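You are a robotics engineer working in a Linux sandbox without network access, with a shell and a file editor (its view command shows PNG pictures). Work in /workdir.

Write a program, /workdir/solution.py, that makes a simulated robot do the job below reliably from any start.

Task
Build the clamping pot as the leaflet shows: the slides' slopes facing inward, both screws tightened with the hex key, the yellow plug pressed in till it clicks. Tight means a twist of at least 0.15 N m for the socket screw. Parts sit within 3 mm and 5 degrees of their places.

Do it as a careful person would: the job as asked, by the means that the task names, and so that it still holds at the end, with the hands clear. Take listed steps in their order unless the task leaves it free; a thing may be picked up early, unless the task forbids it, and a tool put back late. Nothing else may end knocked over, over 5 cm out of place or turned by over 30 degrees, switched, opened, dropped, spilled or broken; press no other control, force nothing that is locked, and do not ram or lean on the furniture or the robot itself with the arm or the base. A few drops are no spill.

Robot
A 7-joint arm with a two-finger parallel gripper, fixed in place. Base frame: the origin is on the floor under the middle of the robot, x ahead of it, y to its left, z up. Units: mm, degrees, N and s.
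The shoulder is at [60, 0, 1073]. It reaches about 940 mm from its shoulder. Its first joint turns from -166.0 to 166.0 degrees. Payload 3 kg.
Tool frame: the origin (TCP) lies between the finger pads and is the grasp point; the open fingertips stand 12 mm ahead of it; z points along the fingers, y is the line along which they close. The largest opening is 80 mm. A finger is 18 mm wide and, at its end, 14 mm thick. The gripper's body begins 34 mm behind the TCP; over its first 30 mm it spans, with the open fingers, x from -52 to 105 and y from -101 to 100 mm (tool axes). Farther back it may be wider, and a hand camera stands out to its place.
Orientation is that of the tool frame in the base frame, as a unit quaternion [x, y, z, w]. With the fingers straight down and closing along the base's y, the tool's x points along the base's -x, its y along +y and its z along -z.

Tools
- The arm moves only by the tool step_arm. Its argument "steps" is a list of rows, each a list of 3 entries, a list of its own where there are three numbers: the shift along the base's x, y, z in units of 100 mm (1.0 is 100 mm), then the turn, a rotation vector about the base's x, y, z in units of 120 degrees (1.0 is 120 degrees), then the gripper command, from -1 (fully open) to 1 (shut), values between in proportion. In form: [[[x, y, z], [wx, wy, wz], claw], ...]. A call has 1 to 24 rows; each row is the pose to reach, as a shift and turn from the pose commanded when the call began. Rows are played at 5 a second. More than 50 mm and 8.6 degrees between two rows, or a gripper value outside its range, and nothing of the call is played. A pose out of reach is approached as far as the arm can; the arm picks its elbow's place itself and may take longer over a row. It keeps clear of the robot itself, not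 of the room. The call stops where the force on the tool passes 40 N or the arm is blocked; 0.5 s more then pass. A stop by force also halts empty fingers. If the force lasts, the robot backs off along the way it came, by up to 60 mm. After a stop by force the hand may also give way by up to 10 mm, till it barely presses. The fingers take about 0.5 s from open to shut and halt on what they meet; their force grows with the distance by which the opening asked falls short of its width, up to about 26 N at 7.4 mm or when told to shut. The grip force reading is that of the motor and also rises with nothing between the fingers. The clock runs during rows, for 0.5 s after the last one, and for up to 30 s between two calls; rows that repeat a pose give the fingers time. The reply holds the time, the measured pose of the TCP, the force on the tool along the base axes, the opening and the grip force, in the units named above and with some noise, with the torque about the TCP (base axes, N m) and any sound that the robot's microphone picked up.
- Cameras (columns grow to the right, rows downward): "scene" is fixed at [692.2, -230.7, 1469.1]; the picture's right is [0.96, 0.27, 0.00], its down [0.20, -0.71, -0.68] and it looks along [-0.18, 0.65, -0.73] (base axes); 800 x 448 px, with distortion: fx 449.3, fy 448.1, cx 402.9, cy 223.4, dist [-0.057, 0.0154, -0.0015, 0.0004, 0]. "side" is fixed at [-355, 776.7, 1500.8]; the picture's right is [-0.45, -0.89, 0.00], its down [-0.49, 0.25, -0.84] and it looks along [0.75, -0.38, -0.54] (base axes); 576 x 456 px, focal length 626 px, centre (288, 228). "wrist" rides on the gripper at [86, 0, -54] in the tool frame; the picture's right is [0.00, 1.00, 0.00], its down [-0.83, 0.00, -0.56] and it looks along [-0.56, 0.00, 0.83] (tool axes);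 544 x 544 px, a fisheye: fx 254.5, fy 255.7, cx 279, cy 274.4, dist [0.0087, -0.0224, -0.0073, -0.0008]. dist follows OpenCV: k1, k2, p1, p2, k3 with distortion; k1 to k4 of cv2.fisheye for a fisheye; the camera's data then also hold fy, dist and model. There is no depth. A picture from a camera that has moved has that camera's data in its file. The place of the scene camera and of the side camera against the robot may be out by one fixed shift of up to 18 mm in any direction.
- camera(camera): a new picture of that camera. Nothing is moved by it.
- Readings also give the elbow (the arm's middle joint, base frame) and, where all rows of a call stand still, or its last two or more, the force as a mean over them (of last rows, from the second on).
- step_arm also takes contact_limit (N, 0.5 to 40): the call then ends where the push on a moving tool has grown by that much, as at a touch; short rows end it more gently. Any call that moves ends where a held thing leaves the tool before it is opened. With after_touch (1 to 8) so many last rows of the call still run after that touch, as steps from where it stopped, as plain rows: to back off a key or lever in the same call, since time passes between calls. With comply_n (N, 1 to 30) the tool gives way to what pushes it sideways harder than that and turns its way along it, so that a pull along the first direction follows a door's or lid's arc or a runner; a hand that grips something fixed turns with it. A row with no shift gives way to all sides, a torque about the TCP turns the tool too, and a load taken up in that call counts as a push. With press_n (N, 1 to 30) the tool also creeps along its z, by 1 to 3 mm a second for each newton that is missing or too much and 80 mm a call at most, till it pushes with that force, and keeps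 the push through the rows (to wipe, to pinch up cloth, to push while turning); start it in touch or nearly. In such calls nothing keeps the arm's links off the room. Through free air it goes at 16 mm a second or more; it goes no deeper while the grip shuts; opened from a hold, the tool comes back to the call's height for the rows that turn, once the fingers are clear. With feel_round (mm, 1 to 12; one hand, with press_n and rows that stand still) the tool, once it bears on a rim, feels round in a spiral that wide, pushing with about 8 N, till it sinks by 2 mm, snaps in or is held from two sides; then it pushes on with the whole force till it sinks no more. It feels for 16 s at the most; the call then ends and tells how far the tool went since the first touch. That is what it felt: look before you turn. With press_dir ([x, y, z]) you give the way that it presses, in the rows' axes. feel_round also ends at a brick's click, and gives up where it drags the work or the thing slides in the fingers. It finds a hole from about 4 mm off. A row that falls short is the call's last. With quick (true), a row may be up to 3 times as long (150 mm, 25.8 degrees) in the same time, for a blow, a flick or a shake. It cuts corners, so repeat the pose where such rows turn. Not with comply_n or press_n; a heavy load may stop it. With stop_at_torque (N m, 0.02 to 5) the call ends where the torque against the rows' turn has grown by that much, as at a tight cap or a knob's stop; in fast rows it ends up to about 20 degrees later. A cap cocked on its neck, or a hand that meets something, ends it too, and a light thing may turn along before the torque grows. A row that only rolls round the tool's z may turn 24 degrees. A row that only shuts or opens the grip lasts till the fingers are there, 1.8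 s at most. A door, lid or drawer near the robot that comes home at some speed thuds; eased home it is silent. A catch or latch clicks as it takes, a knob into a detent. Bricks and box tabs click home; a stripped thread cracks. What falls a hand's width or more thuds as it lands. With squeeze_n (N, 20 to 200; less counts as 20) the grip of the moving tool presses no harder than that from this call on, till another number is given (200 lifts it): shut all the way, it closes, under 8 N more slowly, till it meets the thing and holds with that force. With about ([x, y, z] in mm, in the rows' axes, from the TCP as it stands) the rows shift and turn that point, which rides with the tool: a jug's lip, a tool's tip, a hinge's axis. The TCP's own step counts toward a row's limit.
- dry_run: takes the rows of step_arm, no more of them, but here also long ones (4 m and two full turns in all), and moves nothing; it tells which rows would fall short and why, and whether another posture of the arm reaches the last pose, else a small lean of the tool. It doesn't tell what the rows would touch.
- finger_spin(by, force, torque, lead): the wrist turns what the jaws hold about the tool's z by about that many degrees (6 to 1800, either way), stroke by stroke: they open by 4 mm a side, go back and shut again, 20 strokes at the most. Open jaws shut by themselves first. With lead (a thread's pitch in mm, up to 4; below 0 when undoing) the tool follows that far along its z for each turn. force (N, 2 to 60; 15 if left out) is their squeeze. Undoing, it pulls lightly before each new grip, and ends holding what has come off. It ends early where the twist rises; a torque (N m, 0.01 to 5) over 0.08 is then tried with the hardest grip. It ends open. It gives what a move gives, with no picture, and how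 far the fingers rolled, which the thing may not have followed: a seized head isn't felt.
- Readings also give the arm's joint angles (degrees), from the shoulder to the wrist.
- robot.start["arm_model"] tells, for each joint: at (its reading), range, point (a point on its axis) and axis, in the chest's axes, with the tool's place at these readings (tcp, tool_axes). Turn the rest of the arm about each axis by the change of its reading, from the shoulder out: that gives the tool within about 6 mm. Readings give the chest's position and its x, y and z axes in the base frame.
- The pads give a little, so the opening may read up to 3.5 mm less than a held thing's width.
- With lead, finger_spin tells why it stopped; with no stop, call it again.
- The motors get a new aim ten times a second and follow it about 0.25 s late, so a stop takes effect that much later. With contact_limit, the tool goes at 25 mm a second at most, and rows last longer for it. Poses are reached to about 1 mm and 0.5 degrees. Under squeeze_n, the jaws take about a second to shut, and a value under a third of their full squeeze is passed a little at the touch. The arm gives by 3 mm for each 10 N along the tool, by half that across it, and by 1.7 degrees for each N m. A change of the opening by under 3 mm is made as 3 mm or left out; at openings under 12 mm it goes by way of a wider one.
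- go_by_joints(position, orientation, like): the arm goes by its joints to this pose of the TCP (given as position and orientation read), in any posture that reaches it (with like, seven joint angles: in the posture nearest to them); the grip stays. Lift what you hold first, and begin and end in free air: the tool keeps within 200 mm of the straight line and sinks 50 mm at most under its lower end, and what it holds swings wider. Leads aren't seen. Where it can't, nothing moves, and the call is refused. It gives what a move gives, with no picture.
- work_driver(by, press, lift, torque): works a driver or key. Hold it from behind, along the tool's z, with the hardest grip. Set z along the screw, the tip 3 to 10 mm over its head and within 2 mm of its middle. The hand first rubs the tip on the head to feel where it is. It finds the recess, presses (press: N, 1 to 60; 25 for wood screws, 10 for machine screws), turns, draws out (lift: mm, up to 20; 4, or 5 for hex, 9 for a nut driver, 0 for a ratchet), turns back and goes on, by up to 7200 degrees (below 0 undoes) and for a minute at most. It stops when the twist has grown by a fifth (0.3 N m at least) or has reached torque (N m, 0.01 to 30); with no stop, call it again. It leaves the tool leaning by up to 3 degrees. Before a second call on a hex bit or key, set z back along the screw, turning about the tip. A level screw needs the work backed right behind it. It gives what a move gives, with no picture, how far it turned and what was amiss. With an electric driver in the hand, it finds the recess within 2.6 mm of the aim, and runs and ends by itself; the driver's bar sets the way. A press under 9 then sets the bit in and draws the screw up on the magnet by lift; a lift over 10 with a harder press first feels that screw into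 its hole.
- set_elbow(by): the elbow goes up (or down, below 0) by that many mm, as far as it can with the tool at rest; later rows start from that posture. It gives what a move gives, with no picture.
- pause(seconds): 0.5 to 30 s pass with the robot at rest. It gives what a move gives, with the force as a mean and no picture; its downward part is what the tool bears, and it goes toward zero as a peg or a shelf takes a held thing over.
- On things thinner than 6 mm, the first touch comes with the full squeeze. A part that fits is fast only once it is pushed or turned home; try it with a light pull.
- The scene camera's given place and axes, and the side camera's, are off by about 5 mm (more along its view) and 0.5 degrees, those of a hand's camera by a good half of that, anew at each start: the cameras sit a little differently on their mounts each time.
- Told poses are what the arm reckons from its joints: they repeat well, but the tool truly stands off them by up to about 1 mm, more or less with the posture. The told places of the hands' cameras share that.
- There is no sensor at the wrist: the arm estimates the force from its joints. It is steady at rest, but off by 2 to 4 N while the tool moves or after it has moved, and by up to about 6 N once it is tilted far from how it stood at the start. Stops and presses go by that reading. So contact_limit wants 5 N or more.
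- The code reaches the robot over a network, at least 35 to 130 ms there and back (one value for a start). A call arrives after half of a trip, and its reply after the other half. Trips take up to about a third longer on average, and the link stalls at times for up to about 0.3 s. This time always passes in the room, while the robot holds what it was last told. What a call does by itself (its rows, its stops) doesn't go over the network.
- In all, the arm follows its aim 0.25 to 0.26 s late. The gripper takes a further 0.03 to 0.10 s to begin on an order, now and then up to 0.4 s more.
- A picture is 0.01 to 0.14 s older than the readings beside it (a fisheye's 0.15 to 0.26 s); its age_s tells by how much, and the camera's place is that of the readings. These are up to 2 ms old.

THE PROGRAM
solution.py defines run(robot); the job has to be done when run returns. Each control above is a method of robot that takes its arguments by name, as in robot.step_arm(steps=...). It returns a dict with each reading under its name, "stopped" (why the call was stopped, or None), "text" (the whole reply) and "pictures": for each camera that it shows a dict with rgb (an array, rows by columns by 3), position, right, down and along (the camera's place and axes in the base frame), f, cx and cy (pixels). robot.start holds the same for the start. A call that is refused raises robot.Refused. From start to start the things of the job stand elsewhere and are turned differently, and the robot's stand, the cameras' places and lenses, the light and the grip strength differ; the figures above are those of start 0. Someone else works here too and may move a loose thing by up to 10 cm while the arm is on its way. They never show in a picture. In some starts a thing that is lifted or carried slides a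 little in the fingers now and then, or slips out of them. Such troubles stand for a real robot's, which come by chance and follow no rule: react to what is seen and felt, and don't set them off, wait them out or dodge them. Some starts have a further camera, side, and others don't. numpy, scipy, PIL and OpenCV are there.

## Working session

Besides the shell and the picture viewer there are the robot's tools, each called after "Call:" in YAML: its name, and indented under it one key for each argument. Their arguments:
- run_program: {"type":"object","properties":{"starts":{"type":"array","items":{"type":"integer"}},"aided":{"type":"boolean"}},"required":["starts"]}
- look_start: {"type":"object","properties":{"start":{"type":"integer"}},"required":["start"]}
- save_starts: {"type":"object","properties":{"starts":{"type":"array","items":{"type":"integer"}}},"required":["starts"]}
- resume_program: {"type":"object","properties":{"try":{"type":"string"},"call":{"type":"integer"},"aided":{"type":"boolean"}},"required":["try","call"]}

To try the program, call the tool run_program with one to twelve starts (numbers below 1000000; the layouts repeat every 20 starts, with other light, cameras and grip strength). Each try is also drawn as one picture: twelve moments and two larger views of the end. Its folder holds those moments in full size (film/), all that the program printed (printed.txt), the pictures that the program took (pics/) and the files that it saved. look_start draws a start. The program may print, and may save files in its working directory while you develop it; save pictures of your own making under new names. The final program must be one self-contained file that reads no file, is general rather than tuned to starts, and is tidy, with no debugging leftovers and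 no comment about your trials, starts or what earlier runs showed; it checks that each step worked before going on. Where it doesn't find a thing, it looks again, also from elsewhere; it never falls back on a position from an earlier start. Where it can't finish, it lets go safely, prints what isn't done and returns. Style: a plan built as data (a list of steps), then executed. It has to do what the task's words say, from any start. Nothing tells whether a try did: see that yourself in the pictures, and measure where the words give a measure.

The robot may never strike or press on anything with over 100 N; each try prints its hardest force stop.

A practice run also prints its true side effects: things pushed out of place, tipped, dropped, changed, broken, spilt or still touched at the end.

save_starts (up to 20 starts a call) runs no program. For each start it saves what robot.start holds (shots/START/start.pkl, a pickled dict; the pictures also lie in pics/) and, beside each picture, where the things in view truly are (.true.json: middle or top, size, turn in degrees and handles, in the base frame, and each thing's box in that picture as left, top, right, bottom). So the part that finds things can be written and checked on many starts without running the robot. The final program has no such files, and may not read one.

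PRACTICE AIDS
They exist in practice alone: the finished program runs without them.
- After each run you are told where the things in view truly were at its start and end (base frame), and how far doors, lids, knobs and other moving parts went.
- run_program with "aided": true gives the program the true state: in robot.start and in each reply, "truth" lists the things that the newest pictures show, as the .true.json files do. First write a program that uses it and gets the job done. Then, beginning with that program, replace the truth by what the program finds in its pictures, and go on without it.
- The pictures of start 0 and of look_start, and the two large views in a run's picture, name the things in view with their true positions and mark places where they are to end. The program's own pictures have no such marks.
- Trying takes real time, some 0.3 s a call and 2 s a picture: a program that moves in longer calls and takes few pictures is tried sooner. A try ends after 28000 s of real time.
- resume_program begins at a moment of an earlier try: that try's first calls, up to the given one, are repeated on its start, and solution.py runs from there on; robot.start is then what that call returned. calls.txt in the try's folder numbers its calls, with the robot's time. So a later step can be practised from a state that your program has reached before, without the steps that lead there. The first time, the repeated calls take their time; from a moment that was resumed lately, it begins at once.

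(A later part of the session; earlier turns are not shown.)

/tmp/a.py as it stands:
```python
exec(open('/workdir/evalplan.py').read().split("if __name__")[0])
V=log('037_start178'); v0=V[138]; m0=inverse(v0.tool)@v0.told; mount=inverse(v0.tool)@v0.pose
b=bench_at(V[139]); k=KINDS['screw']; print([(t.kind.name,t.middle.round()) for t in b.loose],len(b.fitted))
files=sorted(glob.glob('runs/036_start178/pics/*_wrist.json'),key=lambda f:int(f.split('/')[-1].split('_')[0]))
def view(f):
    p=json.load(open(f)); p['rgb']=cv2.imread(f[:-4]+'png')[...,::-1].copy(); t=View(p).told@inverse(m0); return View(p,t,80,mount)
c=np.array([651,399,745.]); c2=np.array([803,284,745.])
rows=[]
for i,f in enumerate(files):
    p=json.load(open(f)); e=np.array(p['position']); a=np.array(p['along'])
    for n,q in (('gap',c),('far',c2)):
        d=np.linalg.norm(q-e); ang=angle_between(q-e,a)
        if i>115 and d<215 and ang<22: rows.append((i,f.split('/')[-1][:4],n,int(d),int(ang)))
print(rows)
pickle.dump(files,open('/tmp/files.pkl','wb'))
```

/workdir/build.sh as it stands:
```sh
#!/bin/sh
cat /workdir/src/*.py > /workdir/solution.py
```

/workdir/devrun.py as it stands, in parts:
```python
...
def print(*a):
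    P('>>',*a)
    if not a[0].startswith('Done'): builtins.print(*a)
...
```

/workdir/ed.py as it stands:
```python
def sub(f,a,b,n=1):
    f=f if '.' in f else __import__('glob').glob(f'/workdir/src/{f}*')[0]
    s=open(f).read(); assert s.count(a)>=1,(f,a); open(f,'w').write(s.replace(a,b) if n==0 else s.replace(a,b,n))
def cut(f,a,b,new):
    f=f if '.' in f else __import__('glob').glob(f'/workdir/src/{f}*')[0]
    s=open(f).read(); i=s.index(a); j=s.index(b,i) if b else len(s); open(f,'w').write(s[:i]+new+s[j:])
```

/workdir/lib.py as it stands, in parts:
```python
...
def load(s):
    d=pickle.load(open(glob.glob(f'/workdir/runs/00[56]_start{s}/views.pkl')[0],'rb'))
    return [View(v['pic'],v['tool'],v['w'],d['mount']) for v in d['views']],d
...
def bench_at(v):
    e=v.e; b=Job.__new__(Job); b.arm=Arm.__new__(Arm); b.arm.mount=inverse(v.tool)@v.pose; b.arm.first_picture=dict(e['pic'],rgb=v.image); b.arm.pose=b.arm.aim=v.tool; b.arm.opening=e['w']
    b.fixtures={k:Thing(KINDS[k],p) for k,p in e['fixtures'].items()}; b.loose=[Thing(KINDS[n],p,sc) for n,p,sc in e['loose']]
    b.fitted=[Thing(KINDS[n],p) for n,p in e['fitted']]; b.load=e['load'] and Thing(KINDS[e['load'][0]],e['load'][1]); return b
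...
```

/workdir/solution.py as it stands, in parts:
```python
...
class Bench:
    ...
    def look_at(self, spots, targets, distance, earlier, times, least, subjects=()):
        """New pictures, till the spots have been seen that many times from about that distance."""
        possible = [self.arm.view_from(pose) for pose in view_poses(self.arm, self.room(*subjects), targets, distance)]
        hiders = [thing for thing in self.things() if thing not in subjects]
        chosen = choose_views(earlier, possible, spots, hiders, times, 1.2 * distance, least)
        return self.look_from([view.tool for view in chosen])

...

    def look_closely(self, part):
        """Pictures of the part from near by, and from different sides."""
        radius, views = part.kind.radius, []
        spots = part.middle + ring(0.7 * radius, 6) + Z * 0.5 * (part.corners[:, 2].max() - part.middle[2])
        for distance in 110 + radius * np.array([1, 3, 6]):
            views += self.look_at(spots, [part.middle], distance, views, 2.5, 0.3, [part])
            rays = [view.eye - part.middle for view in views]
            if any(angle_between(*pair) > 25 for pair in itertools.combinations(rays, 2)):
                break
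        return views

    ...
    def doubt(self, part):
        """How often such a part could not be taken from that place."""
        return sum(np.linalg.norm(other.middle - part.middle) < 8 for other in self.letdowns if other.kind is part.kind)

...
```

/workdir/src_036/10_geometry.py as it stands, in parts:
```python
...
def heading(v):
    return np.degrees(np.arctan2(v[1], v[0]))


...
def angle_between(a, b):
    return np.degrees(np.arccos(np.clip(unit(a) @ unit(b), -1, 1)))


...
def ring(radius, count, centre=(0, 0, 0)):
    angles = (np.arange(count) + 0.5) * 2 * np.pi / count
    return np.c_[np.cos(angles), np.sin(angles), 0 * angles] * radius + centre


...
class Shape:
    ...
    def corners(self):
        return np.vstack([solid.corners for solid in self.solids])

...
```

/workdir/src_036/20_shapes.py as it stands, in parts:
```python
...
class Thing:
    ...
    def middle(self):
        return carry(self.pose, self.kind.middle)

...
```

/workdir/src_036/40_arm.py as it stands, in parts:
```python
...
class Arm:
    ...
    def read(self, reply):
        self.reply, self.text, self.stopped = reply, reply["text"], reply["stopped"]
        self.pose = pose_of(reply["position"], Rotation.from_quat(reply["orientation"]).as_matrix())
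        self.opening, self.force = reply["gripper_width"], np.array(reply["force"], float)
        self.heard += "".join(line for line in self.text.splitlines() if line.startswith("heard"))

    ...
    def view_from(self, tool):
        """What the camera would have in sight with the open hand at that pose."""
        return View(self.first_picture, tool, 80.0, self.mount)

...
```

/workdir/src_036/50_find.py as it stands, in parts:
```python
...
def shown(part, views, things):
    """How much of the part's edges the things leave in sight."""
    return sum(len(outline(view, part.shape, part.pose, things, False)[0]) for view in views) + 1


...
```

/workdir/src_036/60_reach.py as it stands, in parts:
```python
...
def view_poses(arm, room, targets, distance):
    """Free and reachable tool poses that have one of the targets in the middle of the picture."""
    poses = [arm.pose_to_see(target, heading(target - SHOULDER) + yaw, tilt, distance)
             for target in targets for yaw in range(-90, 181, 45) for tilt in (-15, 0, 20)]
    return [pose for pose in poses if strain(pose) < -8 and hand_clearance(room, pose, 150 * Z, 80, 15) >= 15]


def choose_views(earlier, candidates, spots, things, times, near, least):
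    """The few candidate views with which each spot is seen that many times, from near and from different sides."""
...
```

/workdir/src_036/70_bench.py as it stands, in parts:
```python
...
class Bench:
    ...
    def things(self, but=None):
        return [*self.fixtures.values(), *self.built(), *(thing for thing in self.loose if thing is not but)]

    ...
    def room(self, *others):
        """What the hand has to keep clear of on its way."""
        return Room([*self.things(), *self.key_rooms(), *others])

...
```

```bash
cd /workdir && cat > /tmp/c.py <<'E'
exec(open('/tmp/a.py').read().split("rows=[]")[0])
for i in range(132,150): 
    p=json.load(open(files[i])); e=np.array(p['position']); print(i,files[i].split('/')[-1],e.round(),int(np.linalg.norm(c-e)),int(angle_between(c-e,np.array(p['along']))))
for i in range(134,146): print(i,V.raw[i]['tag'],V.raw[i]['call'],len(V.raw[i]['fitted']),[n for n,_,_ in V.raw[i]['loose']])
E
python3 /tmp/c.py; grep -n camera runs/036_start178/calls.txt | sed -n 130,150p; grep -n "screw" runs/037_start178/dev.txt | head -20
```

```text
[('key', array([673., 229., 837.])), ('plug', array([572., 183., 749.]))] 13
132 620_wrist.json [408. 256. 830.] 293 24
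133 623_wrist.json [430. 389. 830.] 236 51
134 626_wrist.json [469. 336. 869.] 228 54
135 633_wrist.json [484. 194. 797.] 269 38
136 639_wrist.json [549. 530. 953.] 266 23
137 647_wrist.json [484. 462. 884.] 226 51
138 650_wrist.json [454. 530. 884.] 274 30
139 653_wrist.json [479. 597. 884.] 296 13
140 656_wrist.json [611. 459. 851.] 127 0
141 660_wrist.json [582. 414. 851.] 127 0
142 663_wrist.json [690. 342. 851.] 126 1
143 668_wrist.json [699. 332. 844.] 128 2
144 673_wrist.json [689. 342. 852.] 126 1
145 676_wrist.json [582. 414. 852.] 127 1
146 679_wrist.json [611. 459. 851.] 128 0
147 684_wrist.json [542. 233. 992.] 317 38
148 687_wrist.json [403. 695. 956.] 439 28
149 691_wrist.json [680. 247. 956.] 261 13
134 look_from/look_at/look_closely/fit_part/<lambda>/run 589 12 ['key', 'plug', 'screw']
135 look_from/look_at/look_closely/fit_part/<lambda>/run 592 12 ['key', 'plug', 'screw']
136 look_from/look_at/look_closely/fit_part/<lambda>/run 595 12 ['key', 'plug', 'screw']
137 look_from/look_at/look_closely/confirm/choose/bring 598 13 ['key', 'plug']
138 look_from/look_at/look_closely/confirm/choose/bring 601 13 ['key', 'plug']
139 look_from/look_at/look_closely/confirm/choose/bring 604 13 ['key', 'plug']
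140 close_on/take/bring/fit_part/<lambda>/run 609 13 ['screw', 'key', 'plug']
141 look_from/look_at/look_closely/confirm/choose/bring 622 13 ['key', 'plug']
142 look_from/look_at/look_closely/confirm/choose/bring 625 13 ['key', 'plug']
143 look_from/look_at/look_closely/confirm/choose/bring 628 13 ['key', 'plug']
144 close_on/take/bring/fit_part/<lambda>/run 635 13 ['screw', 'key', 'plug']
145 insert/bring/fit_part/<lambda>/run/run 642 13 ['key', 'plug']
553:553 806.6 s camera
558:558 819.6 s camera
571:571 841.2 s camera
574:574 845.7 s camera
577:577 848.5 s camera
583:583 858.0 s camera
589:589 871.1 s camera
597:597 884.7 s camera
600:600 887.8 s camera
603:603 890.8 s camera
606:606 893.7 s camera
609:609 896.5 s camera
612:612 901.6 s camera
617:617 923.9 s camera
622:622 928.8 s camera
625:625 933.9 s camera
628:628 936.7 s camera
632:632 946.8 s camera
635:635 950.7 s camera
639:639 957.2 s camera
642:642 961.1 s camera
125:[753 c519 #124] confirm screw [803.6, 285.5, 745.2] 0 0.67 [-0.2, -0.1, 0.2] lean 82 [-0.4, -1.4, -0.4]
127:[779 c525 #125]    close_on screw 0.43 [0.4, -0.0, -0.0] [0.0, -0.0, 1.0] False
131:[811 c545 #128] confirm screw [383.4, 414.0, 745.5] 0 0.91 [1.0, 0.4, -0.8] lean 84 [0.6, -0.4, 0.3]
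133:[824 c550 #129]    close_on screw 0.75 [-0.6, -0.1, 0.0] [0.0, 0.0, 1.0] False
137:[853 c569 #132] confirm screw [486.2, 311.2, 745.5] 0 0.90 [-0.2, 0.3, -0.5] lean 83 [-0.1, -1.5, 0.0]
139:[862 c575 #133]    close_on screw 0.81 [-0.1, 0.0, 0.1] [0.0, -0.0, 1.0] False
142:[876 c581 #133]   held screw true-believed(tool) [0.8, -0.4, -0.6] tilt 0 0 w 11.6
145:[895 c595 #137]    fit_part screw 0.64 [0.0, -0.1, 0.5] [2.0, -2.0, 4.0] ('true', [0.5, -0.4, 0.2], 0)
146:[906 c604 #140] confirm screw [650.3, 400.1, 745.1] 0 0.36 [-0.2, 0.6, -0.6] lean 84 [0.9, -1.7, 0.5]
148:[930 c609 #141]    close_on screw 0.57 [-0.5, -0.0, -0.0] [-0.0, -0.0, 0.0] False
152:[960 c628 #144] confirm screw [383.4, 414.0, 745.5] 0 0.88 [1.7, -0.7, -0.5] lean 83 [0.9, -1.4, -0.0]
155:[973 c635 #145]    close_on screw 0.67 [0.1, 0.0, 0.1] [0.0, -0.0, -0.0] False
158:[988 c642 #145]   held screw true-believed(tool) [1.5, -0.3, -0.1] tilt 0 0 w 12.0
162:[1009 c657 #149]    fit_part screw 0.75 [0.8, 0.2, 0.0] [0.0, -2.0, 0.0] ('true', [1.3, -0.2, 0.2], 0)
163:[1009 c657 #149] >> Done: put the screws into their holes.
193:[1527 c724 #161] >> Done: tighten both screws with the hex key.
```

```bash
cd /workdir && cat > /tmp/d.py <<'E'
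exec(open('/tmp/a.py').read().split("rows=[]")[0])
b=bench_at(V[140]); part=b.loose.pop(0); b.key_yaw=0; b.letdowns=[]
b.arm.mount=mount
def report(vs):
    for v in vs:
        r=v.eye-part.middle
        print('    az %4.0f el %3.0f d %3.0f shown %.2f'%(heading(r),90-angle_between(r,Z),np.linalg.norm(r),shown(part,[v],b.things())/shown(part,[v],())))
def choose(spots,distance,times=2.5):
    possible=[b.arm.view_from(p) for p in view_poses(b.arm,b.room(part),[part.middle],distance)]
    return choose_views([],possible,spots,b.things(),times,1.2*distance,0.3),possible
R=part.kind.radius; top=Z*0.5*(part.corners[:,2].max()-part.middle[2])
print('radius',R,'yaw',heading(part.pose[:,2]),'tray',heading(b.fixtures['tray'].pose[:,0]), b.fixtures['tray'].pose[:3,3], part.middle)
for d in range(4):
    print('doubt',d); ch,po=choose(part.middle+(ring(.7*R,6)+top)/(1+d),110+15*d+R); report(ch)
print('all'); report(po)
E
python3 /tmp/d.py
```

```text
[('key', array([673., 229., 837.])), ('plug', array([572., 183., 749.]))] 13
radius 17.46310396235446 yaw -141.374793513457 tray -44.93713122113999 [678.66 305.17 763.94] [650.09 400.66 744.47]
doubt 0
    az  124 el  56 d 127 shown 0.96
    az  169 el  56 d 127 shown 0.96
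    az  -56 el  56 d 127 shown 0.14
doubt 1
    az  124 el  56 d 142 shown 0.96
    az  169 el  41 d 142 shown 0.94
    az  124 el  76 d 142 shown 1.00
doubt 2
    az  124 el  56 d 157 shown 0.96
    az  -56 el  76 d 157 shown 0.53
    az  124 el  76 d 157 shown 1.00
doubt 3
    az  124 el  56 d 172 shown 0.96
    az -146 el  56 d 172 shown 0.96
    az  124 el  76 d 172 shown 1.00
all
    az  124 el  41 d 172 shown 0.01
    az  124 el  56 d 172 shown 0.96
    az  124 el  76 d 172 shown 1.00
    az  169 el  56 d 172 shown 0.96
    az  169 el  76 d 172 shown 0.96
    az -146 el  56 d 172 shown 0.96
    az -101 el  56 d 172 shown 0.46
    az  -56 el  41 d 172 shown 0.01
    az  -56 el  56 d 172 shown 0.15
    az  -56 el  76 d 172 shown 0.53
    az  -11 el  41 d 172 shown 0.01
    az  -11 el  56 d 172 shown 0.22
    az  -11 el  76 d 172 shown 0.58
    az   34 el  56 d 172 shown 0.85
```

```bash
cd /workdir && python3 - <<'E'
from ed import *
sub('60' if 'def look_closely' in open(__import__('glob').glob('src/60*')[0]).read() else [f for f in __import__('glob').glob('src/*.py') if 'def look_closely' in open(f).read()][0],
'''        """Pictures of the part from near by, and from different sides."""
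        radius, views = part.kind.radius, []
        spots = part.middle + ring(0.7 * radius, 6) + Z * 0.5 * (part.corners[:, 2].max() - part.middle[2])
        for distance in 110 + radius * np.array([1, 3, 6]):
            views += self.look_at(spots, [part.middle], distance, views, 2.5, 0.3, [part])
''',
'''        """Pictures of the part from near by, and from different sides. After each letdown they are other ones."""
        radius, again, views = part.kind.radius, self.doubt(part) % 4, []
        crown = ring(0.7 * radius, 6) + Z * 0.5 * (part.corners[:, 2].max() - part.middle[2])
        for distance in 110 + 15 * again + radius * np.array([1, 3, 6]):
            views += self.look_at(part.middle + crown / (1 + again), [part.middle], distance, views, 2.5, 0.3, [part])
''')
E
diff -r src src_036; cat runs/037_start178/solution.py | head -5; cp runs/037_start178/solution.py devwrap.py; cp devwrap.py solution.py
echo '{"run":"037_start178","view":140,"code":"j.known=True; j.key_yaw=heading(j.listed(KINDS[\"key\"])[0].pose[:,0])"}' > resume.json
sed -n 601,605p runs/036_start178/calls.txt
```

```text
diff -r src/70_bench.py src_036/70_bench.py
186,190c186,190
<         """Pictures of the part from near by, and from different sides. After each letdown they are other ones."""
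<         radius, again, views = part.kind.radius, self.doubt(part) % 4, []
<         crown = ring(0.7 * radius, 6) + Z * 0.5 * (part.corners[:, 2].max() - part.middle[2])
<         for distance in 110 + 15 * again + radius * np.array([1, 3, 6]):
<             views += self.look_at(part.middle + crown / (1 + again), [part.middle], distance, views, 2.5, 0.3, [part])
---
>         """Pictures of the part from near by, and from different sides."""
>         radius, views = part.kind.radius, []
>         spots = part.middle + ring(0.7 * radius, 6) + Z * 0.5 * (part.corners[:, 2].max() - part.middle[2])
>         for distance in 110 + radius * np.array([1, 3, 6]):
>             views += self.look_at(spots, [part.middle], distance, views, 2.5, 0.3, [part])
exec(open('/workdir/devrun.py').read())
601 887.8 s dry_run
602 890.8 s step_arm
603 890.8 s camera
604 891.0 s dry_run
605 893.6 s step_arm
```

Call:
resume_program:
  try: "036_start178"
  call: 603
  aided: true

```text
start 178: the program ran to its end; ended at 2053 s after 490 calls; force stops 0; side effects: none; picture: runs/038_start178/film.png
truly, at the start (base frame, mm): pot housing middle [559.0, 486.0, 762.0], turned 148.0 degrees; bronze slide middle [336.0, 555.0, 760.0], turned 135.0 degrees; die spring middle [384.0, 552.0, 760.0], turned 56.0 degrees; bronze slide middle [361.0, 613.0, 760.0], turned -89.0 degrees; die spring middle [412.0, 594.0, 760.0], turned 56.0 degrees; bronze slide middle [392.0, 668.0, 760.0], turned -34.0 degrees; die spring middle [440.0, 635.0, 760.0], turned 56.0 degrees; bronze slide middle [444.0, 705.0, 760.0], turned -101.0 degrees; die spring middle [468.0, 677.0, 760.0], turned 56.0 degrees; centre bush middle [632.0, 320.0, 779.0], turned -45.0 degrees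; pot cover middle [727.0, 352.0, 780.0], turned -45.0 degrees; dowel pin middle [552.0, 298.0, 755.0], turned 131.0 degrees; dowel pin middle [586.0, 341.0, 755.0], turned -110.0 degrees; socket screw middle [651.0, 399.0, 745.0], turned -26.0 degrees; socket screw middle [803.0, 284.0, 745.0], turned -53.0 degrees; chip plug middle [571.0, 181.0, 749.0], turned -145.0 degrees
truly, at the end (base frame, mm): pot housing middle [559.0, 486.0, 762.0], turned 148.0 degrees; bronze slide middle [573.0, 508.0, 785.0], turned 58.0 degrees; die spring middle [519.0, 511.0, 785.0], turned 57.0 degrees; bronze slide middle [581.0, 472.0, 785.0], turned -33.0 degrees; die spring middle [600.0, 461.0, 785.0], turned 58.0 degrees; bronze slide middle [537.0, 500.0, 785.0], turned 147.0 degrees; die spring middle [584.0, 526.0, 785.0], turned -32.0 degrees; bronze slide middle [546.0, 463.0, 785.0], turned -123.0 degrees; die spring middle [534.0, 444.0, 785.0], turned -32.0 degrees; centre bush middle [559.0, 485.0, 787.0], turned 54.0 degrees; pot cover middle [559.0, 485.0, 800.0], turned -32.0 degrees; dowel pin middle [604.0, 496.0, 787.0], turned 2.0 degrees; dowel pin middle [515.0, 475.0, 787.0], turned -53.0 degrees; socket screw middle [570.0, 441.0, 794.0], turned -117.0 degrees; socket screw middle [549.0, 531.0, 794.0], turned 3.0 degrees; chip plug middle [559.0, 485.0, 818.0], turned -133.0 degrees
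Mishap: no screw could be taken.
Mishap: no screw could be taken.
Mishap: stopped in row 12: the held thing left the tool; the commanded pose is now the measured one.
```

```bash
cd /workdir && cat runs/038_start178/dev.txt | cut -c1-220 | head -60
```

```text
[902 c10 #3] confirm screw [650.1, 400.7, 744.5] 0 0.15 [-0.3, -12.2, 1.0] lean 82 [1.2, 10.6, -0.4]
[902 c10 #3] >> Mishap: no screw could be taken.
[909 c11 #3] >> Done: free the hand.
[956 c46 #14]    raise_elbow [29.3, 25.7, -22.1, 121.8, 44.1, 45.3, 51.1]
[986 c74 #23]    examine: other pose 0.21>0.10 [4.8, -6.5, -1.5] lean 94
[1018 c81 #25] confirm screw [583.7, 551.8, 755.9] 0 0.20 [2.3, -0.6, 0.0] lean 94 [-37.0, -20.1, 44.1]
[1031 c87 #27]    examine: other pose 0.26>0.11 [-11.7, 5.9, -0.1] lean 97
[1031 c87 #27] confirm screw [548.0, 417.1, 757.3] 0 0.26 [-23.3, 6.7, 0.1] lean 97 [24.3, 107.2, 42.6]
[1046 c96 #30] confirm screw [650.2, 400.0, 745.4] 0 0.33 [0.5, 0.1, -0.4] lean 83 [0.3, -1.1, 0.0]
[1046 c96 #30] survey 6 key0:63 plu0:81 scr0:33
[1046 c96 #30] >> Done: find the parts.
[1055 c105 #33] confirm screw [650.7, 400.1, 745.0] 0 0.27 [-0.1, -0.1, 0.0] lean 83 [0.5, -1.0, 0.0]
[1055 c105 #33] >> Mishap: no screw could be taken.
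[1060 c106 #33] >> Done: free the hand.
[1182 c186 #59] confirm screw [587.7, 550.8, 756.6] 0 0.16 [15.8, -8.9, 0.8] lean 82 [-54.5, -10.8, 42.6]
[1200 c196 #62] confirm screw [650.5, 399.8, 745.6] 0 0.46 [0.4, 0.2, -0.2] lean 82 [0.1, -1.0, -0.4]
[1200 c196 #62] survey 6 key0:67 plu0:80 scr0:46
[1200 c196 #62] >> Done: find the parts.
[1213 c206 #65] confirm screw [650.9, 400.0, 745.4] 0 0.43 [-0.4, -0.1, -0.0] lean 82 [0.5, -0.9, -0.4]
[1213 c207 #65] move -0/8 -> -0/-0 w 33 41.0 cost 5.8 stage ways 1
[1251 c212 #66]    close_on screw 0.00 [0.6, -0.1, -0.0] [0.0, 0.0, -0.0] False
[1257 c214 #66]   closed to 32.1
[1257 c214 #66] took w 32.1 32.1 [0.2, 0.0, -0.1]
[1261 c217 #66]   STOP stopped in row 12: the held thing left the tool; the command |  F [-0.3, 1.4, -0.6] w 0.0 at [46.4, -179.2, 29.8]
[1261 c217 #66] >> Mishap: stopped in row 12: the held thing left the tool; the commanded pose is now the measured one.
[1263 c218 #66] >> Done: free the hand.
[1339 c277 #85] survey 6 key0:71 plu0:78 scr0:79
[1339 c277 #85] >> Done: find the parts.
[1360 c287 #88] confirm screw [535.6, 347.4, 745.2] 0 0.82 [0.3, 0.2, -0.1] lean 82 [0.1, -1.6, -0.0]
[1360 c288 #88] move 2/-0 -> 2/-0 w 13 25.0 cost 0.5 stage ways 1
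[1371 c293 #89]    close_on screw 0.78 [-0.1, 0.2, -0.0] [-0.0, 0.0, 0.0] False
[1377 c295 #89]   closed to 12.0
[1377 c295 #89] took w 12.0 12.0 [0.1, 0.0, 0.4]
[1386 c300 #89] let go at [-100.2, -169.0, -40.0] F [-1.7, 1.3, -1.3] w 12.0
[1400 c312 #92] confirm screw [383.4, 414.0, 745.5] 0 0.92 [0.1, -0.9, -0.7] lean 83 [0.5, -1.1, 0.2]
[1400 c313 #92] move 33/-0 -> -50/-0 w 13 25.0 cost 4.9  ways 1
[1409 c318 #93]    close_on screw 0.85 [0.2, -0.2, 0.1] [0.0, 0.0, -0.0] False
[1415 c320 #93]   closed to 12.0
[1415 c320 #93] took w 12.0 12.0 [0.0, 0.0, 0.5]
[1421 c324 #93]   held screw true-believed(tool) [1.3, 0.1, -0.2] tilt 0 0 w 12.0
[1421 c324 #94]    see 0.61 [0.2, -0.8, 0.7, 0.1, -0.0, -0.0]
[1426 c326 #94] let go at [33.4, -33.3, 3.7] F [-1.2, 5.0, 0.0] w 12.0
[1432 c330 #94]    raise_elbow [20.4, 33.2, 17.2, 111.0, 82.1, 30.3, -127.2]
[1443 c339 #97]    fit_part screw 0.72 [0.7, -0.2, -0.2] [-1.0, -1.0, -3.0] ('true', [1.3, -0.2, 0.2], 0)
[1443 c339 #97] >> Done: put the screws into their holes.
[1451 c348 #100] confirm key [673.0, 228.4, 836.8] 0 0.71 [0.0, 0.3, 0.2] lean 1 None
[1451 c349 #100] move 0/0 -> 0/0 w 18.5 40 cost 0.0  ways 1
[1457 c353 #101]    close_on key 0.58 [0.6, -0.3, -0.0] [-0.0, -0.0, -1.0] False
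[1466 c356 #101]   closed to 17.6
[1466 c356 #101] took w 17.6 17.6 [0.4, 0.0, 0.0]
[1472 c360 #102]   key swing -1.0
[1472 c360 #102]    see 0.88 [0.0, -0.4, 0.1, -0.0, 0.0, -0.1]
[1531 c362 #102]   STOP  | turned: 362.0 F [-0.4, 0.5, 0.3] w 17.6 at [33.8, -33.4, 32.4]
[1538 c366 #103]   key swing -0.8
[1538 c366 #103]    see 0.86 [-0.3, -0.8, 0.5, -0.0, 0.0, 0.1]
[1590 c368 #103]   STOP  | turned: 564.0 F [-1.9, -0.2, -2.0] w 17.6 at [32.5, -34.2, 29.7]
[1598 c372 #104]   key swing -0.4
[1598 c372 #104]    see 0.86 [-0.4, -1.0, 0.5, -0.0, -0.0, -0.1]
[1654 c374 #104]   STOP  | turned: 494.0 F [-1.2, 2.5, -0.5] w 17.6 at [32.6, -33.7, 30.9]
[1661 c378 #105]   key swing -0.2
```

```bash
cd /workdir && rm -f resume.json && sh build.sh && python3 -m py_compile solution.py && cp solution.py cand_039.py && rm -rf src_039 && cp -r src src_039 && awk 'length>120' solution.py | wc -l && diff solution.py good_036.py
```

```text
0
1704,1708c1704,1708
<         """Pictures of the part from near by, and from different sides. After each letdown they are other ones."""
<         radius, again, views = part.kind.radius, self.doubt(part) % 4, []
<         crown = ring(0.7 * radius, 6) + Z * 0.5 * (part.corners[:, 2].max() - part.middle[2])
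<         for distance in 110 + 15 * again + radius * np.array([1, 3, 6]):
<             views += self.look_at(part.middle + crown / (1 + again), [part.middle], distance, views, 2.5, 0.3, [part])
---
>         """Pictures of the part from near by, and from different sides."""
>         radius, views = part.kind.radius, []
>         spots = part.middle + ring(0.7 * radius, 6) + Z * 0.5 * (part.corners[:, 2].max() - part.middle[2])
>         for distance in 110 + radius * np.array([1, 3, 6]):
>             views += self.look_at(spots, [part.middle], distance, views, 2.5, 0.3, [part])
```

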